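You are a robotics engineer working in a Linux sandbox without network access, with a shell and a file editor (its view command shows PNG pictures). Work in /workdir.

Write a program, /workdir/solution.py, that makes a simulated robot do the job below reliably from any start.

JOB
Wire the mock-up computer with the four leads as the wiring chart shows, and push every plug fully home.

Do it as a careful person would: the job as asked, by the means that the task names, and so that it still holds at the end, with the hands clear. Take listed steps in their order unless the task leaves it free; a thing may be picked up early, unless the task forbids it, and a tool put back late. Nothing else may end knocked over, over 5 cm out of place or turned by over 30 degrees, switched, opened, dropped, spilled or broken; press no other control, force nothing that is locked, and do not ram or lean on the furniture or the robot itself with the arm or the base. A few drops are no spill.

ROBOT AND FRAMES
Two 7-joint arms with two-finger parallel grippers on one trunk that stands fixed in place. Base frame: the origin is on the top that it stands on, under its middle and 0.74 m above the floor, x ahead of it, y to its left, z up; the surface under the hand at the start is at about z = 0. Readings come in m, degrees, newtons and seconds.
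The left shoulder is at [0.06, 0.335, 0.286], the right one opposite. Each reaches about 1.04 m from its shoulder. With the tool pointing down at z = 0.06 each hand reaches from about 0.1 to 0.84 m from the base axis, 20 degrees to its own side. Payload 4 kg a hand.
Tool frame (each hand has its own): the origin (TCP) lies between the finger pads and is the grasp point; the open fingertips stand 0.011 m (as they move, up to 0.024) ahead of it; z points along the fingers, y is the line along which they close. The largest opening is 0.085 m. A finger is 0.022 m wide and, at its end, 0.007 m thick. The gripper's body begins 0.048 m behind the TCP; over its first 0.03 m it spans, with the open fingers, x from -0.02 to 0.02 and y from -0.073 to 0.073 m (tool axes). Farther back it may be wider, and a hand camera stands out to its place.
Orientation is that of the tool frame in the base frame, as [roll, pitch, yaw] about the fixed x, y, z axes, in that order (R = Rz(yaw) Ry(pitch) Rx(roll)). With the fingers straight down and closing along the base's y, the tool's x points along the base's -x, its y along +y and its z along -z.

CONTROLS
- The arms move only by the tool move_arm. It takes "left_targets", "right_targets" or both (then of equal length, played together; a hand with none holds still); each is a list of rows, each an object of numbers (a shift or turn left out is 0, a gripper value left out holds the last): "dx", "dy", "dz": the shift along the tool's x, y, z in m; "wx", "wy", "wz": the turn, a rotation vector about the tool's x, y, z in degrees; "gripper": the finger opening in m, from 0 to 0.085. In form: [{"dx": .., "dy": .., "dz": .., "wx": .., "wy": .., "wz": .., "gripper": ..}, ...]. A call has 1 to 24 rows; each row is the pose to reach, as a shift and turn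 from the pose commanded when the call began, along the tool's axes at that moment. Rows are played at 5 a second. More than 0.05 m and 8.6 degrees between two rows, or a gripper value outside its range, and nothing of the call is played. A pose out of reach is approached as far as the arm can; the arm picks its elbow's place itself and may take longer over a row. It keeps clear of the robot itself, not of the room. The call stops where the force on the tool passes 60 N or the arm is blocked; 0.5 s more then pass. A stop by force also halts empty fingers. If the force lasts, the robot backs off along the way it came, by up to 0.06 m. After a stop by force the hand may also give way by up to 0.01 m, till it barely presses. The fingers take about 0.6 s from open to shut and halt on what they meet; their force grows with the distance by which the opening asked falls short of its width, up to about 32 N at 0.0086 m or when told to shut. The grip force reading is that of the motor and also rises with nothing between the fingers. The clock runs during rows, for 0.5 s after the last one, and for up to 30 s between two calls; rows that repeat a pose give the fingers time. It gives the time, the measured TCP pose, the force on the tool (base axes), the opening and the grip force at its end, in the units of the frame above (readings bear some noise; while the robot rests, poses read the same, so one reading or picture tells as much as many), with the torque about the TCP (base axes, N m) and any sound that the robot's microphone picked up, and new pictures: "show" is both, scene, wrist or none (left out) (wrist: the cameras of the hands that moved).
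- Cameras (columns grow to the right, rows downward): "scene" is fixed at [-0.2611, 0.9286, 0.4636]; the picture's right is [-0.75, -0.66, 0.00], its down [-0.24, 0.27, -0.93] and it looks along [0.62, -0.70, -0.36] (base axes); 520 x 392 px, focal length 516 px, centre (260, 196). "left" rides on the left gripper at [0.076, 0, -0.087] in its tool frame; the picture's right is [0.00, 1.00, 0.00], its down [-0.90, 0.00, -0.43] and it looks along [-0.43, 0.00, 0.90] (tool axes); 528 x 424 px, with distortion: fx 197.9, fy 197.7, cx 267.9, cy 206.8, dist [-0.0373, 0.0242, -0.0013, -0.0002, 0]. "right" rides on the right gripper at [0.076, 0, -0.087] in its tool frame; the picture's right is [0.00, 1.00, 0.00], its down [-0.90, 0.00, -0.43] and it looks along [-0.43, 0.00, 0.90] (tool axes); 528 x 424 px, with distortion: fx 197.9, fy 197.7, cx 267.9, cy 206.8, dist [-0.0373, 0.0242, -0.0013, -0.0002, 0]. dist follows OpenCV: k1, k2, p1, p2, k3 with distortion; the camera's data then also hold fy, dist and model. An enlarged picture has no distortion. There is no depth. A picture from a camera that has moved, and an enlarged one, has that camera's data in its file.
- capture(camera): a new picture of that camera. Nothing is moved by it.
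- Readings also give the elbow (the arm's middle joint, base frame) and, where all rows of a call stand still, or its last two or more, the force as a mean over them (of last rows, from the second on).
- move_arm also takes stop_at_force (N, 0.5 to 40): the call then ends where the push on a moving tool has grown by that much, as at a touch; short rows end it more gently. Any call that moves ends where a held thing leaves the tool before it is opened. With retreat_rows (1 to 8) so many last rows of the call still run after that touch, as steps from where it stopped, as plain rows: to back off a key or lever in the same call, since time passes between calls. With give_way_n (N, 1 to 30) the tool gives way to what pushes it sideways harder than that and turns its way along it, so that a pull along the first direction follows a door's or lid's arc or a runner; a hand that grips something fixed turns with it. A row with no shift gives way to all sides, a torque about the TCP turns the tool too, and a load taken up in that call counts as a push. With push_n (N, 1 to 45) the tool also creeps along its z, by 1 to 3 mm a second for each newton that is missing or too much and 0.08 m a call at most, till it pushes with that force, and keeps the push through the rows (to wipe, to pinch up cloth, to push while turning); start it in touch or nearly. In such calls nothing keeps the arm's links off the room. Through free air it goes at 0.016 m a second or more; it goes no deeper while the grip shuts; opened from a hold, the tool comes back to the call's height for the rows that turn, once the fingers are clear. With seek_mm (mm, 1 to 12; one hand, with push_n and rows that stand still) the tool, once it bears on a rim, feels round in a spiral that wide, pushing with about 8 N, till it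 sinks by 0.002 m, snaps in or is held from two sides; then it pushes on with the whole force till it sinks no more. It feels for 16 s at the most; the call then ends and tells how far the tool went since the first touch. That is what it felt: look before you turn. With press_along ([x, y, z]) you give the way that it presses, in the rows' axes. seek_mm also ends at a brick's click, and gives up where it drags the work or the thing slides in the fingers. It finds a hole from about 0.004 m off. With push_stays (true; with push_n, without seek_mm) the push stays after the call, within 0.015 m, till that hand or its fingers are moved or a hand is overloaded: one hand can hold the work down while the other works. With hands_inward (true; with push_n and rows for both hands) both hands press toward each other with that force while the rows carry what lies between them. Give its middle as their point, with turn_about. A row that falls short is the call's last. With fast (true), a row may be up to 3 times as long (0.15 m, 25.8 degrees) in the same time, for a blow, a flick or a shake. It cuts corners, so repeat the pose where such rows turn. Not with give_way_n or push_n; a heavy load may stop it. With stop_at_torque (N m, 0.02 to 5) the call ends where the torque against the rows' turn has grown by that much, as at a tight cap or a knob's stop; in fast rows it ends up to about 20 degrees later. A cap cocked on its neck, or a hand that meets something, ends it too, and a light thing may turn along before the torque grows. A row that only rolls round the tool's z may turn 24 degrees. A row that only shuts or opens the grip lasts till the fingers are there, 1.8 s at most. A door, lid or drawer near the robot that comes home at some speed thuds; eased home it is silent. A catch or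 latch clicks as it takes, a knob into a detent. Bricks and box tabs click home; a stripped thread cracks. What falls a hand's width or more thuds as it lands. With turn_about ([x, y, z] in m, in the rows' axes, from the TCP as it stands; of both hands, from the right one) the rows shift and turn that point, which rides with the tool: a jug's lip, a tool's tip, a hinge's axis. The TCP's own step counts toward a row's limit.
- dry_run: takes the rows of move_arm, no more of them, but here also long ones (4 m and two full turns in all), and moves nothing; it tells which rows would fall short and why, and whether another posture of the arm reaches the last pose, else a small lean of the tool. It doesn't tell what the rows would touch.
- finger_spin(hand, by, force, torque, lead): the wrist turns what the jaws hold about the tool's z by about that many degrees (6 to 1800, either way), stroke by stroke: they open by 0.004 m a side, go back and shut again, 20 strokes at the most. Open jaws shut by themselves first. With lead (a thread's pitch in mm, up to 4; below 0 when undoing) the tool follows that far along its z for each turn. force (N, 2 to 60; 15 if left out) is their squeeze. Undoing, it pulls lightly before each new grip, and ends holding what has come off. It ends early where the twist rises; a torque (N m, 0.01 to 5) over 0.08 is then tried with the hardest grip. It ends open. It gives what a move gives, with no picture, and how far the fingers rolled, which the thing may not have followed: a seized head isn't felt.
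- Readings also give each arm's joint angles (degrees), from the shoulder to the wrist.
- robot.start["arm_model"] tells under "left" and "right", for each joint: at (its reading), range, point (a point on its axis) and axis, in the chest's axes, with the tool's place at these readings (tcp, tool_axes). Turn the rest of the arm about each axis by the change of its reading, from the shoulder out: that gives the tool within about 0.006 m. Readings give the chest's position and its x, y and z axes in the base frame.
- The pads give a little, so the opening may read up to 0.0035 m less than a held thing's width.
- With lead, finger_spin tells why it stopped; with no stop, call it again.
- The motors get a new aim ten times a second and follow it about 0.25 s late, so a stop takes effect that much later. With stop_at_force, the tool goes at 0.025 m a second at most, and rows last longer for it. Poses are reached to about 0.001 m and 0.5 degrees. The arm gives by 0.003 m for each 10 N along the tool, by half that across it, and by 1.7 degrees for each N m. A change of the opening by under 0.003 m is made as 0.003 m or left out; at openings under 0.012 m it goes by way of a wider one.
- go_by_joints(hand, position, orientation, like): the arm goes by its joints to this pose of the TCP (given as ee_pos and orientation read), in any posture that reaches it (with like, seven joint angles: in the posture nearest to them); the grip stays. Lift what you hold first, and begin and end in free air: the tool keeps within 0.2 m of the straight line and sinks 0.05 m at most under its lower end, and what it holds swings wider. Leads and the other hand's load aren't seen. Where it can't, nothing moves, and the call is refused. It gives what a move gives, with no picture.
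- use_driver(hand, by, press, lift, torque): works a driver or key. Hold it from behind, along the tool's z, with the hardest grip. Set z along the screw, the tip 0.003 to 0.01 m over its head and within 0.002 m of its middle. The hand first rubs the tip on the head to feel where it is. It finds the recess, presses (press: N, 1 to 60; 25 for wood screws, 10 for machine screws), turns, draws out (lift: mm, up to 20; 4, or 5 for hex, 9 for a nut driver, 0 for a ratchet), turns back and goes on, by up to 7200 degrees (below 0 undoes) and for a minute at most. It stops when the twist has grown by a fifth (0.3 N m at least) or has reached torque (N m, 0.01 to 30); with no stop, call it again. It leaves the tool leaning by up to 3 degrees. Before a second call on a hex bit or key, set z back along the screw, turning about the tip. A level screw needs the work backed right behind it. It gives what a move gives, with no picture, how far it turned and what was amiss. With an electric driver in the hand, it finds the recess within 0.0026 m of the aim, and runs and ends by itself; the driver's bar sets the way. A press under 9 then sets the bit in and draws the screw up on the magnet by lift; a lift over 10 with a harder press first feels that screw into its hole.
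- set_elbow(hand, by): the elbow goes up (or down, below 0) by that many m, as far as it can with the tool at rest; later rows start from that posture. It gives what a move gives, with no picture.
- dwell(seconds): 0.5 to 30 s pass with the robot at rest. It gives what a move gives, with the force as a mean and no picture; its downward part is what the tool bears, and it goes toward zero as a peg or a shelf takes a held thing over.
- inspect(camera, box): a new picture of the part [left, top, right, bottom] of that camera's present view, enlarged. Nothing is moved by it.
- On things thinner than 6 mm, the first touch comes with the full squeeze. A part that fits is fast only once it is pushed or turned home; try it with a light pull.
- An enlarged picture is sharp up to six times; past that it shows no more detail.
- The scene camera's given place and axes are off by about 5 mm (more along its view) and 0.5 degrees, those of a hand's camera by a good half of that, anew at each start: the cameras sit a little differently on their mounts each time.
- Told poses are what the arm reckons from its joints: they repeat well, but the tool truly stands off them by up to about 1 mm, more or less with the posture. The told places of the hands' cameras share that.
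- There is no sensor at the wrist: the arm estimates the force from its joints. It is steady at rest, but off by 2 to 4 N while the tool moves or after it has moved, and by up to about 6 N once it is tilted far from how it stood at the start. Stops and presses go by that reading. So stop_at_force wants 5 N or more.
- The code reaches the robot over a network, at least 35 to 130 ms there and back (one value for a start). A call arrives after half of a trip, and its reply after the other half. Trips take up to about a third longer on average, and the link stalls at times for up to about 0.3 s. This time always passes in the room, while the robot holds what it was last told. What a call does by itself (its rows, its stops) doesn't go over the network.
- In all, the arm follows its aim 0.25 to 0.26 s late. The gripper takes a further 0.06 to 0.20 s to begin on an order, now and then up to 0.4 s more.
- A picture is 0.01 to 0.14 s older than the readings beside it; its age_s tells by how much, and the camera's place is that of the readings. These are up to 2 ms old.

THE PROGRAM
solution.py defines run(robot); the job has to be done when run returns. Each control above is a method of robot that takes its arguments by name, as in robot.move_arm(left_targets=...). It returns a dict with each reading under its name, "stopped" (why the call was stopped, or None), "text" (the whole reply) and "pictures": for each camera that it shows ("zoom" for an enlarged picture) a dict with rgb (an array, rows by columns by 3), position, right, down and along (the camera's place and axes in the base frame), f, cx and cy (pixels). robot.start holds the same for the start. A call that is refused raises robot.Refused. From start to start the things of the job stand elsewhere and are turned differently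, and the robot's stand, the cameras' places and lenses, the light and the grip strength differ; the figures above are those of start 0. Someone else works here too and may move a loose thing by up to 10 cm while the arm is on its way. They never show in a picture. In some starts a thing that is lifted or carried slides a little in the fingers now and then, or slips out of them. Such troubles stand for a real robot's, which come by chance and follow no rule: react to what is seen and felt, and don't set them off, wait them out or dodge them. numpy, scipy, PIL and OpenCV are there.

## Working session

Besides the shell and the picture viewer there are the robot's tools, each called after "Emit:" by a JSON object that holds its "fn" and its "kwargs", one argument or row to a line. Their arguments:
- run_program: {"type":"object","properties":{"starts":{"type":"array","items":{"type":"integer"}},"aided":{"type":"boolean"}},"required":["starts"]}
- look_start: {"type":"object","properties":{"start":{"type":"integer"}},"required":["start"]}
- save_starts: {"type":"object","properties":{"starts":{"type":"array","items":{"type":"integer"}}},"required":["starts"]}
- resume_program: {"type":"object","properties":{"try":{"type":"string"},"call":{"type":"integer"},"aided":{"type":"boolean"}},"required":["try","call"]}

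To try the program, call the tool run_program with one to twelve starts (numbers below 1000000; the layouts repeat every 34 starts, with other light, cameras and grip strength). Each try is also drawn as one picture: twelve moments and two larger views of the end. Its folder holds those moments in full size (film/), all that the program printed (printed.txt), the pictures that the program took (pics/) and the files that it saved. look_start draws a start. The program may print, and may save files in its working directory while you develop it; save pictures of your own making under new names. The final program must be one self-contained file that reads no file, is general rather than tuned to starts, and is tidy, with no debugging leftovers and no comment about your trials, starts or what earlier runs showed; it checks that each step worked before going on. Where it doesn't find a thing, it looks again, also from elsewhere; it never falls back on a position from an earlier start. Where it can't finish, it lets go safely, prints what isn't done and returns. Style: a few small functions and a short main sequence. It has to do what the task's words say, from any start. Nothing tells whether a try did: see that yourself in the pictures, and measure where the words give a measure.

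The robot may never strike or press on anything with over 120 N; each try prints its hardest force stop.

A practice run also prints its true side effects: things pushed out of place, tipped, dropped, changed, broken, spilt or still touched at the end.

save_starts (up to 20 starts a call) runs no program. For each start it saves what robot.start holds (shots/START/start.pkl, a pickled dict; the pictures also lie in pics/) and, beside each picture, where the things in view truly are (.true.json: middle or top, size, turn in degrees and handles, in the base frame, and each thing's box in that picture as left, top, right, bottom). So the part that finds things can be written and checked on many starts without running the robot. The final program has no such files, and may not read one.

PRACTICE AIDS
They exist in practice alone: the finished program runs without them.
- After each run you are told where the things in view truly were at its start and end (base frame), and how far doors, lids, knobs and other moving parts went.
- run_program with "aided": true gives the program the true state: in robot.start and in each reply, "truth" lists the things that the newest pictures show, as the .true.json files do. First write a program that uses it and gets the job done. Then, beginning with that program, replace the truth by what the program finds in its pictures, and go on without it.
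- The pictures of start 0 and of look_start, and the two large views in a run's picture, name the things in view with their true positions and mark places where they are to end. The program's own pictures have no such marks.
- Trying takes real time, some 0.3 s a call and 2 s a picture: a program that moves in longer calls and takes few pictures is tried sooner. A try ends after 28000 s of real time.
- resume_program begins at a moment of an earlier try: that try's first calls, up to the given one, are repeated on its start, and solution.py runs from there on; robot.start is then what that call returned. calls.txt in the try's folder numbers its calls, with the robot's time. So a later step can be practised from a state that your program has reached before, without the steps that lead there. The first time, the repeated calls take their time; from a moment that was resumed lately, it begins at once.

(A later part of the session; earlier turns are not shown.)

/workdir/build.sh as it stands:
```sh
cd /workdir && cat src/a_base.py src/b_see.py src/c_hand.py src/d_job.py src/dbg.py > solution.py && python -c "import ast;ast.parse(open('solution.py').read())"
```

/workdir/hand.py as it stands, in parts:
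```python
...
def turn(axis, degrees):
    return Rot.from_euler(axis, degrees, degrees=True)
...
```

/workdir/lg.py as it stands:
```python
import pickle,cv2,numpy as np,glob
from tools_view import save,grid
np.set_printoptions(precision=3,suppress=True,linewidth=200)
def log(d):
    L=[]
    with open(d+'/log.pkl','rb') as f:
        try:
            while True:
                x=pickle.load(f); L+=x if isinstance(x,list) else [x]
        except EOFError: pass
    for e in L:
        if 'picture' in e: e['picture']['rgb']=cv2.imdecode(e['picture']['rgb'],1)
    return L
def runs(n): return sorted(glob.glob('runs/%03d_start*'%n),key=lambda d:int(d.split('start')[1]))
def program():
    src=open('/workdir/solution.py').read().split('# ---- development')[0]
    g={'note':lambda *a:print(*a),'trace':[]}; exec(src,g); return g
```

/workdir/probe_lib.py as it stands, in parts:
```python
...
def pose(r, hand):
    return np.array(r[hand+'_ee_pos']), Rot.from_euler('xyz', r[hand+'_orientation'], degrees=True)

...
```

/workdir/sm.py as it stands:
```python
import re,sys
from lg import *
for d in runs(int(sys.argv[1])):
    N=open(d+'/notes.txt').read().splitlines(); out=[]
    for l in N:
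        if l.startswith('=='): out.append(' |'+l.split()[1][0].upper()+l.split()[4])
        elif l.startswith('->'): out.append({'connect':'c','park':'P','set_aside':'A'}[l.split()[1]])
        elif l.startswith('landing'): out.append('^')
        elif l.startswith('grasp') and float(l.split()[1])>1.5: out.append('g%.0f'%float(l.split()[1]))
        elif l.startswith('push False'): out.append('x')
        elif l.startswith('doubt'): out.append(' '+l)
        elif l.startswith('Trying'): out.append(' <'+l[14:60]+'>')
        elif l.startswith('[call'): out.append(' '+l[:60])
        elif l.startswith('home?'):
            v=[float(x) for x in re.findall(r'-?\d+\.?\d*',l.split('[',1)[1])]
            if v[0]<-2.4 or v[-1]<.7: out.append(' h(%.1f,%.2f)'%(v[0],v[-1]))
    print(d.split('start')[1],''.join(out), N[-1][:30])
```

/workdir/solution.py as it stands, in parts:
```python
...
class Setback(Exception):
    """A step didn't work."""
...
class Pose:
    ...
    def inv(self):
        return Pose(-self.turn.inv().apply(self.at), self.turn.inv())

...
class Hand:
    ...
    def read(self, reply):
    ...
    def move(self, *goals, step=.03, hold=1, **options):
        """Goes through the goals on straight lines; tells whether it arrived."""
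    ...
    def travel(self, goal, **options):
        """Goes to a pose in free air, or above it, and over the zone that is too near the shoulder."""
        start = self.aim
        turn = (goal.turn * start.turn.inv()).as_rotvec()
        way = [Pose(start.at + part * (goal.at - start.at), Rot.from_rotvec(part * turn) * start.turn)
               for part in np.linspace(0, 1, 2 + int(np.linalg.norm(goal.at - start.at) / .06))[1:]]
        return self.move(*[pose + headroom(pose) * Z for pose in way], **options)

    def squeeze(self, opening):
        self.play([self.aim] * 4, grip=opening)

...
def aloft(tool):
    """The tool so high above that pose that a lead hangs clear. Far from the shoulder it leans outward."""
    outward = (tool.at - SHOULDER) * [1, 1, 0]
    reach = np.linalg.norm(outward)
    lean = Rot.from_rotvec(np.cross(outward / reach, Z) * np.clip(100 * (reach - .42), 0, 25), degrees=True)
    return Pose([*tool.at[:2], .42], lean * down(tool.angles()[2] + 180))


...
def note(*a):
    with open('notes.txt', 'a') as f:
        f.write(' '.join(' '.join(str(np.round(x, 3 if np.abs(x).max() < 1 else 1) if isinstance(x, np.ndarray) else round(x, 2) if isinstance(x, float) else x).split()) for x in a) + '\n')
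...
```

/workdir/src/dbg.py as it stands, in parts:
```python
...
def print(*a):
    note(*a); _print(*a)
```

Emit:
{"fn": "run_program", "kwargs": {
  "starts": [38,40,41,42,45,50,52,54,60,61,62,63],
  "aided": true
}}

```text
start 38: the program ran to its end; ended at 594 s after 381 calls; force stops 0; side effects: none; picture: runs/023_start38/film.png
truly, at the start (base frame, m): yellow video lead middle [0.258, 0.457, 0.003]; yellow video plug middle [0.364, 0.446, 0.006], turned -114.0 degrees; yellow video plug middle [0.338, 0.387, 0.006], turned -114.0 degrees; red power lead middle [0.25, 0.291, 0.003]; red power plug middle [0.351, 0.328, 0.006], turned -88.0 degrees; red power plug middle [0.354, 0.264, 0.006], turned -88.0 degrees; green audio lead middle [0.237, 0.182, 0.003]; green audio plug middle [0.338, 0.223, 0.006], turned -85.0 degrees; green audio plug middle [0.344, 0.159, 0.006], turned -85.0 degrees; blue usb lead middle [0.306, 0.114, 0.003]; blue usb plug middle [0.416, 0.127, 0.005], turned -108.0 degrees; blue usb plug middle [0.396, 0.066, 0.005], turned -108.0 degrees; green key switch middle [0.305, -0.118, 0.019], turned -90.0 degrees; red keycap middle [0.36, -0.14, 0.016], turned -90.0 degrees; yellow keycap middle [0.41, -0.14, 0.016], turned -90.0 degrees; wiring chart middle [0.648, 0.235, 0.255], turned -90.0 degrees
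truly, at the end (base frame, m): yellow video lead middle [0.365, 0.173, 0.017]; yellow video plug middle [0.455, 0.267, 0.034], turned -90.0 degrees; yellow video plug middle [0.454, 0.079, 0.034], turned -91.0 degrees; red power lead middle [0.359, 0.412, 0.017]; red power plug middle [0.455, 0.48, 0.033], turned -90.0 degrees; red power plug middle [0.455, 0.343, 0.034], turned -90.0 degrees; green audio lead middle [0.376, 0.075, 0.016]; green audio plug middle [0.457, 0.191, 0.034], turned -90.0 degrees; green audio plug middle [0.457, -0.041, 0.034], turned -90.0 degrees; blue usb lead middle [0.358, 0.352, 0.016]; blue usb plug middle [0.455, 0.413, 0.034], turned -90.0 degrees; blue usb plug middle [0.455, 0.305, 0.034], turned -90.0 degrees; wiring chart middle [0.648, 0.235, 0.255], turned -90.0 degrees; keypad case middle [0.355, -0.32, 0.027], turned -90.0 degrees
All eight plugs are home.

start 40: the program ran to its end; ended at 574 s after 377 calls; force stops 0; side effects: none; picture: runs/023_start40/film.png
truly, at the start (base frame, m): yellow video lead middle [0.193, 0.221, 0.003]; yellow video plug middle [0.287, 0.27, 0.006], turned -80.0 degrees; yellow video plug middle [0.299, 0.207, 0.006], turned -80.0 degrees; red power lead middle [0.258, 0.129, 0.003]; red power plug middle [0.364, 0.144, 0.006], turned -99.0 degrees; red power plug middle [0.354, 0.081, 0.006], turned -99.0 degrees; green audio lead middle [0.192, -0.006, 0.003]; green audio plug middle [0.301, 0.0, 0.006], turned -104.0 degrees; green audio plug middle [0.286, -0.062, 0.006], turned -104.0 degrees; blue usb lead middle [0.253, -0.158, 0.003]; blue usb plug middle [0.355, -0.186, 0.005], turned -123.0 degrees; blue usb plug middle [0.321, -0.24, 0.005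], turned -123.0 degrees; wiring chart middle [0.595, 0.037, 0.255], turned -90.0 degrees; green key switch middle [0.255, -0.318, 0.019], turned -90.0 degrees; yellow keycap middle [0.36, -0.34, 0.016], turned -90.0 degrees; red keycap middle [0.31, -0.34, 0.016], turned -90.0 degrees
truly, at the end (base frame, m): yellow video lead middle [0.315, -0.027, 0.017]; yellow video plug middle [0.405, 0.067, 0.034], turned -90.0 degrees; yellow video plug middle [0.404, -0.121, 0.034], turned -90.0 degrees; red power lead middle [0.309, 0.212, 0.018]; red power plug middle [0.405, 0.28, 0.034], turned -90.0 degrees; red power plug middle [0.405, 0.143, 0.034], turned -90.0 degrees; green audio lead middle [0.325, -0.124, 0.017]; green audio plug middle [0.407, -0.009, 0.034], turned -90.0 degrees; green audio plug middle [0.407, -0.241, 0.034], turned -90.0 degrees; blue usb lead middle [0.307, 0.161, 0.017]; blue usb plug middle [0.405, 0.213, 0.034], turned -90.0 degrees; blue usb plug middle [0.405, 0.105, 0.034], turned -90.0 degrees; wiring chart middle [0.595, 0.037, 0.255], turned -90.0 degrees; keypad case middle [0.305, -0.52, 0.027], turned -90.0 degrees; yellow key switch middle [0.255, -0.399, 0.019], turned -90.0 degrees; teal kit board middle [0.305, -0.52, 0.008], turned -90.0 degrees
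All eight plugs are home.

start 41: the program ran to its end; ended at 594 s after 378 calls; force stops 0; side effects: none; picture: runs/023_start41/film.png
truly, at the start (base frame, m): yellow video lead middle [0.183, 0.403, 0.003]; yellow video plug middle [0.289, 0.387, 0.006], turned -116.0 degrees; yellow video plug middle [0.26, 0.33, 0.006], turned -116.0 degrees; red power lead middle [0.264, 0.203, 0.003]; red power plug middle [0.344, 0.274, 0.006], turned -66.0 degrees; red power plug middle [0.37, 0.215, 0.006], turned -66.0 degrees; green audio lead middle [0.24, 0.117, 0.003]; green audio plug middle [0.348, 0.125, 0.006], turned -103.0 degrees; green audio plug middle [0.334, 0.063, 0.006], turned -103.0 degrees; blue usb lead middle [0.256, -0.004, 0.003]; blue usb plug middle [0.362, -0.01, 0.005], turned -110.0 degrees; blue usb plug middle [0.34, -0.07, 0.005], turned -110.0 degrees; wiring chart middle [0.598, 0.185, 0.255], turned -90.0 degrees; green key switch middle [0.255, -0.168, 0.019], turned -90.0 degrees; yellow keycap middle [0.36, -0.19, 0.016], turned -90.0 degrees
truly, at the end (base frame, m): yellow video lead middle [0.316, 0.124, 0.017]; yellow video plug middle [0.405, 0.217, 0.034], turned -90.0 degrees; yellow video plug middle [0.405, 0.029, 0.034], turned -90.0 degrees; red power lead middle [0.309, 0.362, 0.018]; red power plug middle [0.405, 0.43, 0.034], turned -90.0 degrees; red power plug middle [0.405, 0.293, 0.034], turned -90.0 degrees; green audio lead middle [0.325, 0.025, 0.018]; green audio plug middle [0.407, 0.141, 0.034], turned -90.0 degrees; green audio plug middle [0.407, -0.091, 0.034], turned -90.0 degrees; blue usb lead middle [0.308, 0.311, 0.016]; blue usb plug middle [0.405, 0.363, 0.033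], turned -91.0 degrees; blue usb plug middle [0.405, 0.255, 0.034], turned -90.0 degrees; wiring chart middle [0.598, 0.185, 0.255], turned -90.0 degrees; keypad case middle [0.305, -0.37, 0.027], turned -90.0 degrees; teal kit board middle [0.305, -0.37, 0.008], turned -90.0 degrees
All eight plugs are home.

start 42: the program ran to its end; ended at 655 s after 406 calls; force stops 0; side effects: none; picture: runs/023_start42/film.png
truly, at the start (base frame, m): yellow video lead middle [0.241, 0.419, 0.003]; yellow video plug middle [0.336, 0.467, 0.006], turned -81.0 degrees; yellow video plug middle [0.346, 0.404, 0.006], turned -81.0 degrees; red power lead middle [0.235, 0.298, 0.003]; red power plug middle [0.328, 0.352, 0.006], turned -77.0 degrees; red power plug middle [0.341, 0.289, 0.006], turned -77.0 degrees; green audio lead middle [0.182, 0.178, 0.003]; green audio plug middle [0.288, 0.202, 0.006], turned -94.0 degrees; green audio plug middle [0.283, 0.139, 0.006], turned -94.0 degrees; blue usb lead middle [0.237, 0.084, 0.003]; blue usb plug middle [0.343, 0.079, 0.005], turned -110.0 degrees; blue usb plug middle [0.321, 0.019, 0.005], turned -110.0 degrees; wiring chart middle [0.598, 0.235, 0.255], turned -90.0 degrees; yellow keycap middle [0.36, -0.14, 0.016], turned -90.0 degrees; red keycap middle [0.31, -0.14, 0.016], turned -90.0 degrees; green key switch middle [0.255, -0.118, 0.019], turned -90.0 degrees
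truly, at the end (base frame, m): yellow video lead middle [0.315, 0.173, 0.017]; yellow video plug middle [0.405, 0.267, 0.034], turned -90.0 degrees; yellow video plug middle [0.405, 0.079, 0.034], turned -91.0 degrees; red power lead middle [0.309, 0.412, 0.017]; red power plug middle [0.405, 0.48, 0.034], turned -90.0 degrees; red power plug middle [0.405, 0.343, 0.033], turned -90.0 degrees; green audio lead middle [0.325, 0.076, 0.017]; green audio plug middle [0.407, 0.191, 0.034], turned -90.0 degrees; green audio plug middle [0.407, -0.041, 0.034], turned -90.0 degrees; blue usb lead middle [0.308, 0.357, 0.016]; blue usb plug middle [0.405, 0.413, 0.034], turned -90.0 degrees; blue usb plug middle [0.405, 0.305, 0.034], turned -90.0 degrees; wiring chart middle [0.598, 0.235, 0.255], turned -90.0 degrees; keypad case middle [0.305, -0.32, 0.027], turned -90.0 degrees
All eight plugs are home.

start 45: the program ran to its end; ended at 572 s after 378 calls; force stops 0; side effects: none; picture: runs/023_start45/film.png
truly, at the start (base frame, m): yellow video lead middle [0.184, 0.375, 0.003]; yellow video plug middle [0.262, 0.448, 0.006], turned -64.0 degrees; yellow video plug middle [0.289, 0.39, 0.006], turned -64.0 degrees; red power lead middle [0.221, 0.296, 0.003]; red power plug middle [0.326, 0.316, 0.006], turned -97.0 degrees; red power plug middle [0.318, 0.252, 0.006], turned -97.0 degrees; green audio lead middle [0.243, 0.138, 0.003]; green audio plug middle [0.33, 0.204, 0.006], turned -70.0 degrees; green audio plug middle [0.352, 0.144, 0.006], turned -70.0 degrees; blue usb lead middle [0.181, 0.0, 0.003]; blue usb plug middle [0.274, 0.052, 0.005], turned -78.0 degrees; blue usb plug middle [0.287, -0.01, 0.005], turned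 -78.0 degrees; wiring chart middle [0.601, 0.243, 0.255], turned -89.0 degrees; yellow keycap middle [0.36, -0.14, 0.016], turned -90.0 degrees; green key switch middle [0.255, -0.118, 0.019], turned -90.0 degrees; red keycap middle [0.31, -0.14, 0.016], turned -90.0 degrees
truly, at the end (base frame, m): yellow video lead middle [0.315, 0.173, 0.017]; yellow video plug middle [0.405, 0.267, 0.034], turned -90.0 degrees; yellow video plug middle [0.405, 0.079, 0.034], turned -90.0 degrees; red power lead middle [0.309, 0.412, 0.018]; red power plug middle [0.405, 0.48, 0.034], turned -90.0 degrees; red power plug middle [0.405, 0.343, 0.034], turned -90.0 degrees; green audio lead middle [0.326, 0.076, 0.017]; green audio plug middle [0.408, 0.191, 0.034], turned -90.0 degrees; green audio plug middle [0.407, -0.041, 0.034], turned -90.0 degrees; blue usb lead middle [0.307, 0.358, 0.017]; blue usb plug middle [0.405, 0.413, 0.034], turned -90.0 degrees; blue usb plug middle [0.405, 0.305, 0.034], turned -90.0 degrees; wiring chart middle [0.601, 0.243, 0.255], turned -89.0 degrees; keypad case middle [0.305, -0.32, 0.027], turned -90.0 degrees
All eight plugs are home.

start 50: the program ran to its end; ended at 555 s after 361 calls; force stops 0; side effects: none; picture: runs/023_start50/film.png
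truly, at the start (base frame, m): yellow video lead middle [0.23, 0.314, 0.003]; yellow video plug middle [0.336, 0.306, 0.006], turned -112.0 degrees; yellow video plug middle [0.313, 0.247, 0.006], turned -112.0 degrees; red power lead middle [0.194, 0.1, 0.003]; red power plug middle [0.29, 0.148, 0.006], turned -81.0 degrees; red power plug middle [0.3, 0.084, 0.006], turned -81.0 degrees; green audio lead middle [0.182, 0.021, 0.003]; green audio plug middle [0.29, 0.033, 0.006], turned -101.0 degrees; green audio plug middle [0.278, -0.03, 0.006], turned -101.0 degrees; blue usb lead middle [0.256, -0.102, 0.003]; blue usb plug middle [0.357, -0.135, 0.005], turned -126.0 degrees; blue usb plug middle [0.32, -0.187, 0.005], turned -126.0 degrees; wiring chart middle [0.599, 0.042, 0.255], turned -89.0 degrees; yellow keycap middle [0.36, -0.34, 0.016], turned -90.0 degrees; red keycap middle [0.31, -0.34, 0.016], turned -90.0 degrees; green key switch middle [0.255, -0.318, 0.019], turned -90.0 degrees
truly, at the end (base frame, m): yellow video lead middle [0.316, -0.027, 0.017]; yellow video plug middle [0.405, 0.067, 0.033], turned -90.0 degrees; yellow video plug middle [0.405, -0.121, 0.034], turned -90.0 degrees; red power lead middle [0.309, 0.211, 0.017]; red power plug middle [0.405, 0.28, 0.034], turned -90.0 degrees; red power plug middle [0.405, 0.143, 0.034], turned -90.0 degrees; green audio lead middle [0.326, -0.125, 0.017]; green audio plug middle [0.407, -0.009, 0.034], turned -90.0 degrees; green audio plug middle [0.407, -0.241, 0.034], turned -90.0 degrees; blue usb lead middle [0.307, 0.161, 0.019]; blue usb plug middle [0.405, 0.213, 0.034], turned -90.0 degrees; blue usb plug middle [0.405, 0.105, 0.034], turned -90.0 degrees; wiring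 chart middle [0.599, 0.042, 0.255], turned -89.0 degrees; keypad case middle [0.305, -0.52, 0.027], turned -90.0 degrees; yellow key switch middle [0.255, -0.399, 0.019], turned -90.0 degrees; teal kit board middle [0.305, -0.52, 0.008], turned -90.0 degrees
All eight plugs are home.

start 52: the program ran to its end; ended at 575 s after 377 calls; force stops 0; side effects: none; picture: runs/023_start52/film.png
truly, at the start (base frame, m): yellow video lead middle [0.22, 0.286, 0.003]; yellow video plug middle [0.326, 0.275, 0.006], turned -113.0 degrees; yellow video plug middle [0.301, 0.216, 0.006], turned -113.0 degrees; red power lead middle [0.228, 0.081, 0.003]; red power plug middle [0.312, 0.147, 0.006], turned -69.0 degrees; red power plug middle [0.335, 0.087, 0.006], turned -69.0 degrees; green audio lead middle [0.261, -0.021, 0.003]; green audio plug middle [0.369, -0.026, 0.006], turned -110.0 degrees; green audio plug middle [0.348, -0.086, 0.006], turned -110.0 degrees; blue usb lead middle [0.153, -0.107, 0.003]; blue usb plug middle [0.259, -0.107, 0.005], turned -107.0 degrees; blue usb plug middle [0.24, -0.168, 0.005], turned -107.0 degrees; wiring chart middle [0.598, 0.035, 0.255], turned -90.0 degrees; green key switch middle [0.255, -0.318, 0.019], turned -90.0 degrees; yellow keycap middle [0.36, -0.34, 0.016], turned -90.0 degrees; red keycap middle [0.31, -0.34, 0.016], turned -90.0 degrees
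truly, at the end (base frame, m): yellow video lead middle [0.316, -0.027, 0.018]; yellow video plug middle [0.405, 0.067, 0.034], turned -90.0 degrees; yellow video plug middle [0.405, -0.121, 0.034], turned -90.0 degrees; red power lead middle [0.309, 0.212, 0.017]; red power plug middle [0.405, 0.28, 0.033], turned -90.0 degrees; red power plug middle [0.405, 0.143, 0.034], turned -90.0 degrees; green audio lead middle [0.325, -0.124, 0.017]; green audio plug middle [0.407, -0.009, 0.034], turned -90.0 degrees; green audio plug middle [0.407, -0.241, 0.034], turned -90.0 degrees; blue usb lead middle [0.307, 0.161, 0.019]; blue usb plug middle [0.405, 0.213, 0.034], turned -90.0 degrees; blue usb plug middle [0.405, 0.105, 0.034], turned -90.0 degrees; wiring chart middle [0.598, 0.035, 0.255], turned -90.0 degrees; keypad case middle [0.305, -0.52, 0.027], turned -90.0 degrees; yellow key switch middle [0.255, -0.399, 0.019], turned -90.0 degrees; teal kit board middle [0.305, -0.52, 0.008], turned -90.0 degrees
Trying again: the yellow plug did not get to COMPUTER VIDEO.
All eight plugs are home.

start 54: the program ran to its end; ended at 566 s after 381 calls; force stops 0; side effects: none; picture: runs/023_start54/film.png
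truly, at the start (base frame, m): yellow video lead middle [0.256, 0.266, 0.003]; yellow video plug middle [0.36, 0.288, 0.006], turned -96.0 degrees; yellow video plug middle [0.354, 0.224, 0.006], turned -96.0 degrees; red power lead middle [0.202, 0.135, 0.003]; red power plug middle [0.307, 0.117, 0.006], turned -117.0 degrees; red power plug middle [0.277, 0.06, 0.006], turned -117.0 degrees; green audio lead middle [0.217, -0.074, 0.003]; green audio plug middle [0.309, -0.015, 0.006], turned -74.0 degrees; green audio plug middle [0.326, -0.076, 0.006], turned -74.0 degrees; blue usb lead middle [0.212, -0.187, 0.003]; blue usb plug middle [0.31, -0.144, 0.005], turned -84.0 degrees; blue usb plug middle [0.317, -0.208, 0.005], turned -84.0 degrees; wiring chart middle [0.598, 0.035, 0.255], turned -90.0 degrees; green key switch middle [0.255, -0.318, 0.019], turned -90.0 degrees; yellow keycap middle [0.36, -0.34, 0.016], turned -90.0 degrees; red keycap middle [0.31, -0.34, 0.016], turned -90.0 degrees
truly, at the end (base frame, m): yellow video lead middle [0.315, -0.027, 0.017]; yellow video plug middle [0.405, 0.067, 0.034], turned -90.0 degrees; yellow video plug middle [0.405, -0.121, 0.034], turned -90.0 degrees; red power lead middle [0.308, 0.212, 0.016]; red power plug middle [0.405, 0.28, 0.033], turned -90.0 degrees; red power plug middle [0.405, 0.143, 0.034], turned -90.0 degrees; green audio lead middle [0.325, -0.125, 0.018]; green audio plug middle [0.407, -0.009, 0.034], turned -90.0 degrees; green audio plug middle [0.407, -0.241, 0.034], turned -90.0 degrees; blue usb lead middle [0.307, 0.161, 0.019]; blue usb plug middle [0.405, 0.213, 0.034], turned -90.0 degrees; blue usb plug middle [0.405, 0.105, 0.034], turned -90.0 degrees; wiring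 chart middle [0.598, 0.035, 0.255], turned -90.0 degrees; keypad case middle [0.305, -0.52, 0.027], turned -90.0 degrees; yellow key switch middle [0.255, -0.399, 0.019], turned -90.0 degrees; teal kit board middle [0.305, -0.52, 0.008], turned -90.0 degrees
All eight plugs are home.

start 60: the program ran to its end; ended at 579 s after 384 calls; force stops 0; side effects: none; picture: runs/023_start60/film.png
truly, at the start (base frame, m): yellow video lead middle [0.248, 0.21, 0.003]; yellow video plug middle [0.353, 0.236, 0.006], turned -89.0 degrees; yellow video plug middle [0.346, 0.174, 0.006], turned -94.0 degrees; red power lead middle [0.224, 0.116, 0.003]; red power plug middle [0.332, 0.127, 0.006], turned -97.0 degrees; red power plug middle [0.316, 0.068, 0.006], turned -104.0 degrees; green audio lead middle [0.237, -0.034, 0.003]; green audio plug middle [0.337, 0.008, 0.006], turned -84.0 degrees; green audio plug middle [0.344, -0.055, 0.006], turned -84.0 degrees; blue usb lead middle [0.159, -0.168, 0.003]; blue usb plug middle [0.257, -0.126, 0.005], turned -84.0 degrees; blue usb plug middle [0.263, -0.189, 0.005], turned -84.0 degrees; wiring chart middle [0.598, 0.035, 0.255], turned -90.0 degrees; green key switch middle [0.255, -0.318, 0.019], turned -90.0 degrees; yellow keycap middle [0.36, -0.34, 0.016], turned -90.0 degrees; red keycap middle [0.31, -0.34, 0.016], turned -90.0 degrees
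truly, at the end (base frame, m): yellow video lead middle [0.315, -0.027, 0.018]; yellow video plug middle [0.404, 0.067, 0.034], turned -90.0 degrees; yellow video plug middle [0.405, -0.121, 0.034], turned -90.0 degrees; red power lead middle [0.308, 0.212, 0.017]; red power plug middle [0.405, 0.28, 0.034], turned -89.0 degrees; red power plug middle [0.405, 0.143, 0.033], turned -90.0 degrees; green audio lead middle [0.325, -0.124, 0.017]; green audio plug middle [0.407, -0.009, 0.034], turned -90.0 degrees; green audio plug middle [0.407, -0.241, 0.034], turned -90.0 degrees; blue usb lead middle [0.307, 0.162, 0.014]; blue usb plug middle [0.405, 0.213, 0.033], turned -90.0 degrees; blue usb plug middle [0.405, 0.105, 0.033], turned -90.0 degrees; wiring chart middle [0.598, 0.035, 0.255], turned -90.0 degrees; keypad case middle [0.305, -0.52, 0.027], turned -90.0 degrees; yellow key switch middle [0.255, -0.399, 0.019], turned -90.0 degrees; teal kit board middle [0.305, -0.52, 0.008], turned -90.0 degrees
All eight plugs are home.

start 61: the program ran to its end; ended at 618 s after 378 calls; force stops 0; side effects: none; picture: runs/023_start61/film.png
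truly, at the start (base frame, m): yellow video lead middle [0.256, 0.469, 0.003]; yellow video plug middle [0.359, 0.496, 0.006], turned -93.0 degrees; yellow video plug middle [0.356, 0.432, 0.006], turned -93.0 degrees; red power lead middle [0.234, 0.341, 0.003]; red power plug middle [0.337, 0.371, 0.006], turned -91.0 degrees; red power plug middle [0.336, 0.307, 0.006], turned -91.0 degrees; green audio lead middle [0.254, 0.191, 0.003]; green audio plug middle [0.33, 0.268, 0.006], turned -62.0 degrees; green audio plug middle [0.36, 0.212, 0.006], turned -62.0 degrees; blue usb lead middle [0.216, 0.009, 0.003]; blue usb plug middle [0.279, 0.094, 0.005], turned -54.0 degrees; blue usb plug middle [0.317, 0.043, 0.005], turned -54.0 degrees; wiring chart middle [0.598, 0.285, 0.255], turned -90.0 degrees; yellow keycap middle [0.36, -0.09, 0.016], turned -90.0 degrees; red keycap middle [0.31, -0.09, 0.016], turned -90.0 degrees; green key switch middle [0.255, -0.068, 0.019], turned -90.0 degrees
truly, at the end (base frame, m): yellow video lead middle [0.315, 0.224, 0.016]; yellow video plug middle [0.405, 0.317, 0.034], turned -90.0 degrees; yellow video plug middle [0.404, 0.129, 0.033], turned -90.0 degrees; red power lead middle [0.309, 0.462, 0.017]; red power plug middle [0.405, 0.53, 0.034], turned -90.0 degrees; red power plug middle [0.405, 0.393, 0.034], turned -90.0 degrees; green audio lead middle [0.326, 0.126, 0.016]; green audio plug middle [0.407, 0.241, 0.034], turned -90.0 degrees; green audio plug middle [0.407, 0.009, 0.034], turned -90.0 degrees; blue usb lead middle [0.307, 0.407, 0.016]; blue usb plug middle [0.405, 0.463, 0.034], turned -90.0 degrees; blue usb plug middle [0.405, 0.355, 0.034], turned -90.0 degrees; wiring chart middle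 [0.598, 0.285, 0.255], turned -90.0 degrees
All eight plugs are home.

start 62: the program ran to its end; ended at 592 s after 384 calls; force stops 0; side effects: none; picture: runs/023_start62/film.png
truly, at the start (base frame, m): yellow video lead middle [0.186, 0.281, 0.003]; yellow video plug middle [0.29, 0.26, 0.006], turned -119.0 degrees; yellow video plug middle [0.259, 0.204, 0.006], turned -119.0 degrees; red power lead middle [0.198, 0.105, 0.003]; red power plug middle [0.298, 0.142, 0.006], turned -87.0 degrees; red power plug middle [0.301, 0.079, 0.006], turned -87.0 degrees; green audio lead middle [0.211, 0.021, 0.003]; green audio plug middle [0.32, 0.029, 0.006], turned -103.0 degrees; green audio plug middle [0.306, -0.033, 0.006], turned -103.0 degrees; blue usb lead middle [0.258, -0.147, 0.003]; blue usb plug middle [0.347, -0.09, 0.005], turned -75.0 degrees; blue usb plug middle [0.364, -0.152, 0.005], turned -75.0 degrees; wiring chart middle [0.598, 0.035, 0.255], turned -90.0 degrees; green key switch middle [0.255, -0.318, 0.019], turned -90.0 degrees; yellow keycap middle [0.36, -0.34, 0.016], turned -90.0 degrees; red keycap middle [0.31, -0.34, 0.016], turned -90.0 degrees
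truly, at the end (base frame, m): yellow video lead middle [0.315, -0.027, 0.017]; yellow video plug middle [0.404, 0.067, 0.034], turned -89.0 degrees; yellow video plug middle [0.405, -0.121, 0.034], turned -90.0 degrees; red power lead middle [0.309, 0.212, 0.018]; red power plug middle [0.405, 0.28, 0.034], turned -90.0 degrees; red power plug middle [0.405, 0.143, 0.034], turned -90.0 degrees; green audio lead middle [0.326, -0.124, 0.017]; green audio plug middle [0.407, -0.009, 0.034], turned -90.0 degrees; green audio plug middle [0.407, -0.241, 0.034], turned -90.0 degrees; blue usb lead middle [0.308, 0.162, 0.016]; blue usb plug middle [0.405, 0.213, 0.034], turned -90.0 degrees; blue usb plug middle [0.405, 0.105, 0.033], turned -90.0 degrees; wiring chart middle [0.598, 0.035, 0.255], turned -90.0 degrees; keypad case middle [0.305, -0.52, 0.027], turned -90.0 degrees; yellow key switch middle [0.255, -0.399, 0.019], turned -90.0 degrees; teal kit board middle [0.305, -0.52, 0.008], turned -90.0 degrees
All eight plugs are home.

start 63: the program ran to its end; ended at 540 s after 358 calls; force stops 0; side effects: none; picture: runs/023_start63/film.png
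truly, at the start (base frame, m): yellow video lead middle [0.219, 0.287, 0.003]; yellow video plug middle [0.324, 0.27, 0.006], turned -117.0 degrees; yellow video plug middle [0.295, 0.212, 0.006], turned -117.0 degrees; red power lead middle [0.231, 0.152, 0.003]; red power plug middle [0.337, 0.164, 0.006], turned -101.0 degrees; red power plug middle [0.325, 0.101, 0.006], turned -101.0 degrees; green audio lead middle [0.26, -0.047, 0.003]; green audio plug middle [0.359, 0.0, 0.006], turned -82.0 degrees; green audio plug middle [0.368, -0.064, 0.006], turned -82.0 degrees; blue usb lead middle [0.192, -0.183, 0.003]; blue usb plug middle [0.283, -0.127, 0.005], turned -76.0 degrees; blue usb plug middle [0.299, -0.189, 0.005], turned -76.0 degrees; wiring chart middle [0.594, 0.04, 0.255], turned -90.0 degrees; yellow keycap middle [0.36, -0.34, 0.016], turned -90.0 degrees; red keycap middle [0.31, -0.34, 0.016], turned -90.0 degrees; green key switch middle [0.255, -0.318, 0.019], turned -90.0 degrees
truly, at the end (base frame, m): yellow video lead middle [0.316, -0.027, 0.017]; yellow video plug middle [0.405, 0.067, 0.034], turned -90.0 degrees; yellow video plug middle [0.405, -0.121, 0.034], turned -90.0 degrees; red power lead middle [0.309, 0.212, 0.018]; red power plug middle [0.405, 0.28, 0.034], turned -90.0 degrees; red power plug middle [0.405, 0.143, 0.034], turned -90.0 degrees; green audio lead middle [0.325, -0.124, 0.017]; green audio plug middle [0.407, -0.009, 0.034], turned -90.0 degrees; green audio plug middle [0.407, -0.241, 0.034], turned -90.0 degrees; blue usb lead middle [0.307, 0.162, 0.018]; blue usb plug middle [0.405, 0.213, 0.034], turned -90.0 degrees; blue usb plug middle [0.405, 0.105, 0.034], turned -90.0 degrees; wiring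 chart middle [0.594, 0.04, 0.255], turned -90.0 degrees; keypad case middle [0.305, -0.52, 0.027], turned -90.0 degrees; yellow key switch middle [0.255, -0.399, 0.019], turned -90.0 degrees; teal kit board middle [0.305, -0.52, 0.008], turned -90.0 degrees
All eight plugs are home.
```

```bash
cd /workdir && python sm.py 23; grep -n -B12 -A6 "Trying" runs/023_start52/notes.txt | cut -c1-250; cat runs/023_start*/notes.txt | grep -c "push False"; cat runs/023_start*/notes.txt | grep pivot | awk '{print}' | sort -t'[' -k3 | head -0
```

```text
38  |B27P |G52c^ |G93c |Y129P |R154c |R189c |Y224c |Y259c |B294c^ |B333c All eight plugs are home.
40  |B27P |G52c |G89c |Y126P |R151c |R186c |Y221c |Y256c |B291c^ |B330c All eight plugs are home.
41  |B27P |G52c |G88c |Y125P |R150c |R185c |Y220c |Y255c |B291c^ |B330c All eight plugs are home.
42  |B27P |B52P |B77P |G102c |G138c |Y175c^ |Y214c |R249c |R284c |B319c^ |B358c All eight plugs are home.
45  |B27P |G52c |G89c |Y126P |R151c |R186c |Y221c |Y256c |B291c^ |B330c All eight plugs are home.
50  |B27P |G52c^ |G94c |Y130c^ |Y170c |R205c |R240c |B275c^ |B313c All eight plugs are home.
52  |B27P |G52c |G88c |Y126c^ |Y166c [call 178 stopped: stopped in row 4 (left hand): the held th <the yellow plug did not get to COMPUTER VIDEO.> |Y184c |R221c |R256c |B291c^ |B329c All eight plugs are home.
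54  |B27P [call 46 stopped: stopped in row 4 (left hand): the force on |G52c |G91c |Y128P |R153c |R189c |Y224c |Y260c |B295c^ |B333c All eight plugs are home.
60  |B27P |G52c |G89c |Y128P |R153c |R188c |Y223c |Y259c |B294c^ |B333c All eight plugs are home.
61  |B27P |G52c^ |G92c |Y129P |R154c |R189c |Y224c |Y259c |B293c^ |B331c All eight plugs are home.
62  |B27P |G52c^ |G93c |Y131P |R156c |R191c |Y226c |Y262c |B297c^ |B336c All eight plugs are home.
63  |B27P |G52c |G89c |Y127c^ |Y167c |R202c |R237c |B272c^ |B310c All eight plugs are home.
70-seen red [-0.084 0.05 ] 20 0.98
71-seen red [-0.106 0.11 ] 20 0.97
72-seen yellow [-0.092 -0.026] 50 0.98
73-seen blue [-0.22 -0.128] -10 0.91
74-seen blue [-0.258 -0.22 ] -30 0.87
75-== yellow WIRE call 166 t 285.0 {'red': [], 'blue': ['red']}
76-ends [(0.0, 1, False)]
77-close yellow [337.2 24.2 4.4] [ 0.3 1.8 50.9] 0.93
78-grasp 0.08 21.0 True (0, 4, 0, 0, 0)
79--> connect COMPUTER VIDEO 1
80-took 20.8 [ 0.063 -0.712 -0.087]
81-[call 178 stopped: stopped in row 4 (left hand): the held thing left the tool; the commanded pose is now the ]
82:Trying again: the yellow plug did not get to COMPUTER VIDEO.
83-seen red [-0.108 0.108] 20 0.98
84-seen red [-0.082 0.05 ] 20 0.97
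85-seen yellow [-0.082 -0.014] 40 0.84
86-seen blue [-0.22 -0.128] -10 0.9
87-seen blue [-0.26 -0.222] -40 0.9
88-== yellow WIRE call 184 t 314.8 {'red': [], 'blue': ['red']}
0
```

View /workdir/runs/023_start52/film.png

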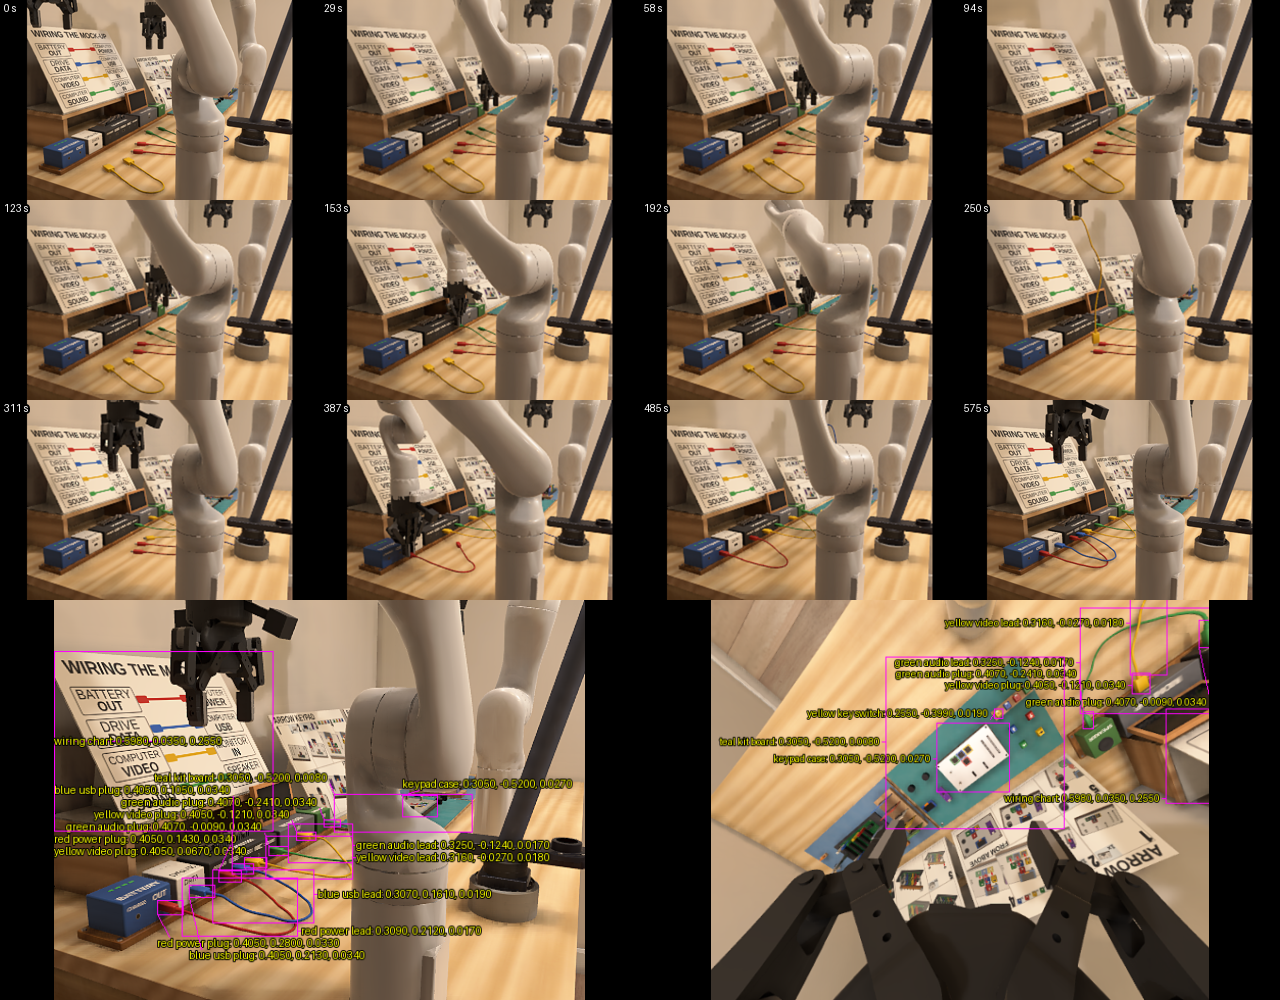

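```bash
cd /workdir && sed -n 1,30p runs/023_start54/notes.txt | cut -c1-220; awk '$1>=36 && $1<=52' runs/023_start54/moves.txt | cut -c1-260; cat runs/023_start*/notes.txt | grep pivot | python -c "
import sys,re,numpy as np
V=np.array([[float(x) for x in re.findall(r'-?\d+\.?\d*(?:e[+-]\d+)?',l)] for l in sys.stdin])
print(len(V)); print(np.percentile(V[:,4],[0,3,10,50,90,97,100]).round(1)); print(np.percentile(V[:,6],[0,3,10,50]).round(2))"
```

```text
rig [0.417 0.038 0. ] [419.7 35.4 0. ] [ 0. 0. -0.067] [-0.5 2.1 -2.1] [0.194 0.067 0.173] 8
seen green [-0.114 -0.052] 20 0.93
seen green [-0.094 -0.112] 20 0.89
seen red [-0.14 0.024] -30 0.96
seen red [-0.11 0.08] -30 0.92
seen yellow [-0.058 0.252] 0 0.96
seen yellow [-0.066 0.188] -10 0.94
seen blue [-0.102 -0.244] 10 0.89
seen blue [-0.108 -0.18 ] 10 0.86
== blue PARK call 27 t 51.9 {'green': ['blue'], 'red': ['yellow'], 'yellow': ['green', 'red'], 'blue': ['red', 'yellow']}
ends [(0.34, -1, True), (0.24, 1, True)]
close blue [ 325.1 -143.7 4. ] [-0.7 0.3 6.2] 0.87
grasp 0.0 17.0 True (0, 0, 0, 0, 0)
-> park DRIVE DATA 1
took 16.7 [-0.536 0.032 -0.489]
parking cost 0.21
park blue [-0.21 -0.18 0.005] [-0.24 -0.26 0.005] 0.0 1
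[call 46 stopped: stopped in row 4 (left hand): the force on the tool changed by as much as was asked; the c]
seen green [-0.112 -0.052] 20 0.94
seen green [-0.094 -0.112] 20 0.88
seen red [-0.142 0.024] -30 0.96
seen red [-0.112 0.08 ] -30 0.93
seen yellow [-0.058 0.252] 0 0.98
seen yellow [-0.064 0.188] 0 0.94
seen blue [-0.228 -0.27 ] -30 0.93
seen blue [-0.208 -0.182] -10 0.87
== green WIRE call 52 t 113.6 {'green': [], 'red': ['yellow'], 'yellow': ['green', 'red'], 'blue': ['red', 'yellow']}
ends [(0.04, 1, False), (0.04, -1, False)]
close green [338.7 -73.9 3.7] [-5.5 0.5 15.1] 0.84
grasp 0.0 11.0 True (0, 0, 0, 0, 0)
36 67 take [311 -145 41] [0 0 6] q[40 55 -40 85 -140 -55 -98] f[1 1 0] o24.8  
37 69 take [310 -145 25] [0 0 6] q[41 57 -39 86 -139 -53 -99] f[1 1 0] o24.8  
38 70 squeeze<take [310 -145 25] [0 0 6] q[41 57 -39 86 -139 -53 -99] f[1 0 0] o16.7  
39 77 fly<park [310 -146 96] [0 0 6] q[39 51 -43 83 -143 -61 -96] f[0 1 -1] o16.7  
40 91 fly<park [371 -138 420] [-13 -6 7] q[32 32 -52 55 -151 -89 -79] f[0 0 -1] o16.7  
41 94 travel<fly<park [252 -236 419] [-17 -6 1] q[49 34 -52 52 -148 -86 -88] f[0 0 -1] o16.7  
42 99 fly<park [229 -89 81] [0 0 0] q[40 44 -44 102 -141 -50 -102] f[0 1 0] o16.7  
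43 100 put_down<park [229 -89 82] [0 0 0] q[40 44 -44 102 -141 -50 -102] f[0 1 0] o16.7  
44 101 travel<put_down<park [208 -144 76] [0 0 0] q[48 49 -43 93 -141 -54 -104] f[0 -1 0] o16.7  
45 102 put_down<park [209 -145 41] [0 0 0] q[49 52 -40 94 -138 -50 -106] f[2 1 1] o16.7  
46 104 put_down<park [210 -145 35] [0 0 0] q[49 52 -40 94 -138 -49 -106] f[0 -1 2] o16.7  stopped in row 4 (left hand): the force on the tool changed by as much as was asked; the commanded pose now lies on the row's line as far along as the tool got
47 105 squeeze<let_go [209 -144 35] [0 0 0] q[49 52 -40 94 -138 -49 -106] f[0 0 0] o24.8  
48 107 let_go [208 -144 130] [0 0 0] q[46 44 -46 90 -145 -61 -101] f[0 0 -1] o24.8  
49 110 travel<survey<look_around [320 206 249] [0 0 0] q[-40 9 -71 115 -171 -62 -36] f[-1 0 -1] o85.1  
51 114 travel<survey<look_around [320 -135 250] [0 0 0] q[36 42 -50 70 -149 -81 -83] f[0 0 -1] o85.1  
96
[-7.2 -1.9 -1.2  0.1  1.1  1.6  1.8]
[0.85 0.88 0.89 0.94]
```

```bash
cd /workdir && grep -H "held thing left" runs/0{1,2}*/moves.txt | cut -c1-170; echo; grep -H "heard" runs/0{1,2}*/notes.txt | cut -c1-170 | head -30; echo; cat runs/02[123]*/notes.txt | grep Trying | sed 's/green\|red\|yellow\|blue/X/' | sort | uniq -c
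```

```text
runs/017_start25/moves.txt:411 615 put_down<set_aside [300 264 88] [0 6 -11] q[-29 35 -60 133 -138 -43 -52] f[-2 -1 1] o0.0  stopped in row 3 (left hand): the held thing 
runs/017_start9/moves.txt:352 505 travel<put_down<set_aside [230 86 91] [0 0 -30] q[12 35 -60 130 -131 -42 -77] f[1 -1 0] o0.0  stopped in row 7 (left hand): the held thi
runs/021_start25/moves.txt:223 393 travel<put_down<set_aside [269 268 99] [0 3 -25] q[-32 29 -66 140 -136 -39 -43] f[-1 3 1] o0.0  stopped in row 4 (left hand): the held 
runs/023_start52/moves.txt:178 305 connect [326 12 100] [0 -2 51] q[25 37 -39 108 -146 -48 -134] f[0 0 -1] o0.0  stopped in row 4 (left hand): the held thing left the too

runs/013_start24/notes.txt:[call 216 ['heard: pop']]
runs/017_start15/notes.txt:[call 278 ['heard: pop']]
runs/019_start0/notes.txt:[call 79 ['heard: pop']]
runs/019_start1/notes.txt:[call 325 ['heard: thud']]
runs/019_start1/notes.txt:[call 346 ['heard: thud']]
runs/019_start12/notes.txt:[call 316 ['heard: pop']]
runs/019_start12/notes.txt:[call 419 ['heard: pop, pop, thud']]
runs/019_start3/notes.txt:[call 389 ['heard: pop']]

      2 Trying again: something is in the way of the fingers.
      1 Trying again: the X plug did not get to COMPUTER VIDEO.
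      1 Trying again: the X plug did not stay in COMPUTER POWER.
      1 Trying again: the X plug has slid in the fingers.
```

```bash
cd /workdir && python sm.py 21; python sm.py 22; ls runs/023_start52; sed -n 1,5p runs/023_start52/calls.txt
```

```text
0  |B27P |G52c |G88c |Y124P |R149c |R184c |Y219c |Y254cx |B308c^ |B348c All eight plugs are home.
1  |B27P |G52c^ |G93c |Y130c^ |Y169g2A |Y190c |R225c |R260c |B295c^ |B334c All eight plugs are home.
3  |B27P |G52c |G89c |Y126P |R151c |R186c |Y220c |Y255g2A |Y276c |B312c^ |B351c All eight plugs are home.
9  |B47P |G72c |G109c |Y146P |R171c |R206c |Y241c |Y276c |B311c^ |B350c All eight plugs are home.
12  |B27P |G52c^ |G94c |Y131P |R156c |R191c |Y226c |Y262c |B297c^ |B336c All eight plugs are home.
15  |B47P |G72c |G108c |Y145P |R170c |R205c |Y240c |Y275c |B310c^ |B349c All eight plugs are home.
24  |B27P |G52c^ |G97c |Y134g4c^xx h(-4.3,0.95) doubt COMPUTER VIDEO True |Y228c doubt COMPUTER VIDEO True |R266c h(1.3,0.22) h(-10.7,0.31) <the red plug did not stay in COMPUTER POWER.> |R310c |R345c doubt COMPUTER VIDEO True |B382c^ doubt COMPUTER VIDEO True |B423c All eight plugs are home.
25  |B27P |G52c^ |G93c |Y129P |R154c |R189g6A |R210g6A [call 223 stopped: stopped in row 4 (left hand): the held th |R231g7A |R252c |Y287c |Y326g6A [call 341 stopped: stopped in row 2 (left hand): the force o |Y347c |B382c^ |B421c h(-2.9,0.95) All eight plugs are home.
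36  |B27P |G52c^ |G94c |Y130P [call 149 stopped: stopped in row 4 (left hand): the force o |R155c |R190c |Y225c |Y260c |B295c^ |B334c All eight plugs are home.
39  |B27P |G52c^ |G93c |Y131P |R156c |R191c |Y226c |Y262c |B297c^ |B335c All eight plugs are home.
44  |B27P |G52c |G89c |Y126P |R151c |R186c |Y221c |Y256c |B291c^ |B330c All eight plugs are home.
47  |B27P |G52c |G89c |Y127c^ |Y167c |R202c |R237c |B272c^ |B311c All eight plugs are home.
48  |B27P |G52c^xx |G130c |Y167P |R192c |R227c |Y261c |Y296c |B335c^ |B374c All eight plugs are home.
51  |B27P |G52c^ |G98cxxx |Y183P |R208c |R243c |Y278c |Y313c |B350c^ |B389c All eight plugs are home.
53  |B27P |G52c |G90c |Y127c^ |Y167c |R202c |R237c |B272c^ |B311c All eight plugs are home.
55  |B27P |G52c^ <the green plug has slid in the fingers.> |G82c |G119c |Y155c^ |Y194c |R229c |R264c |B299c^ |B337c All eight plugs are home.
56  |B27P |G52c^x |G115c |Y152c^ |Y192c |R227c |R262c |B297c^ |B336c All eight plugs are home.
57  |B27P |G52c^ |R94P |G119c |Y158P |R183c^ |R221c |Y256c^ |Y296c |B331c^ |B370c All eight plugs are home.
64  |B27P |G52g3g4P <something is in the way of the fingers.> |G74g3g3P |G106c |G143c |Y181P |R206c |R242c |Y277c |Y312c |B350c^ |B393c All eight plugs are home.
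67  |B27P |G52c^ |G93c |Y131c^ |Y170c |R206g3g3P [call 222 stopped: stopped in row 5 (left hand): the force o <something is in the way of the fingers.> |R228g3g3P |R260c |R295c |B330c^ |B369c All eight plugs are home.
calls.txt
film
film.png
log.pkl
moves.txt
notes.txt
pics
printed.txt
solution.py
1 4.0 s move_arm
2 5.7 s move_arm
3 17.4 s go_by_joints
4 19.4 s move_arm
5 19.5 s capture
```

```bash
cd /workdir && cat > src/inj.py <<'EOF'


# ---- development only: lets go of the lead at random moments to practise the recovery
import random as _random
_rng = _random.Random()
_left = [2]
def _drop(hand, where):
    _left[0] -= 1
    note('INJECT', where, hand.pose.at)
    hand.squeeze(.05); hand.squeeze(0)
    hand.stopped = 'the held thing left the tool'
    raise Setback('injected drop')
_fly = fly
def fly(hand, held, landing, side):
    if _left[0] and _rng.random() < .45:
        ahead = (hand.pose * held).turn.apply(X) * .06
        ahead[0] = max(ahead[0], .28 - hand.pose.at[0])
        top, high = aloft(hand.pose + ahead), aloft(landing * Pose([.073, -side * .012, 0]) * held.inv())
        hand.move(hand.pose + .07 * Z)
        kind = _rng.choice(['mid', 'top', 'high'])
        if kind == 'mid':
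            hand.move(Pose((top.at + hand.pose.at) / 2, hand.pose.turn))
        else:
            hand.move(top)
            if kind == 'high': hand.travel(high)
        _drop(hand, kind)
    _fly(hand, held, landing, side)
_plug_in = plug_in
def plug_in(hand, rig, socket, held):
    if _left[0] and _rng.random() < .15:
        _drop(hand, 'before ' + socket)
    _plug_in(hand, rig, socket, held)
LIMIT = 900
EOF
sh build.sh && cat src/inj.py >> solution.py && python -c "import ast;ast.parse(open('solution.py').read())"
```

```text
(no output)
```

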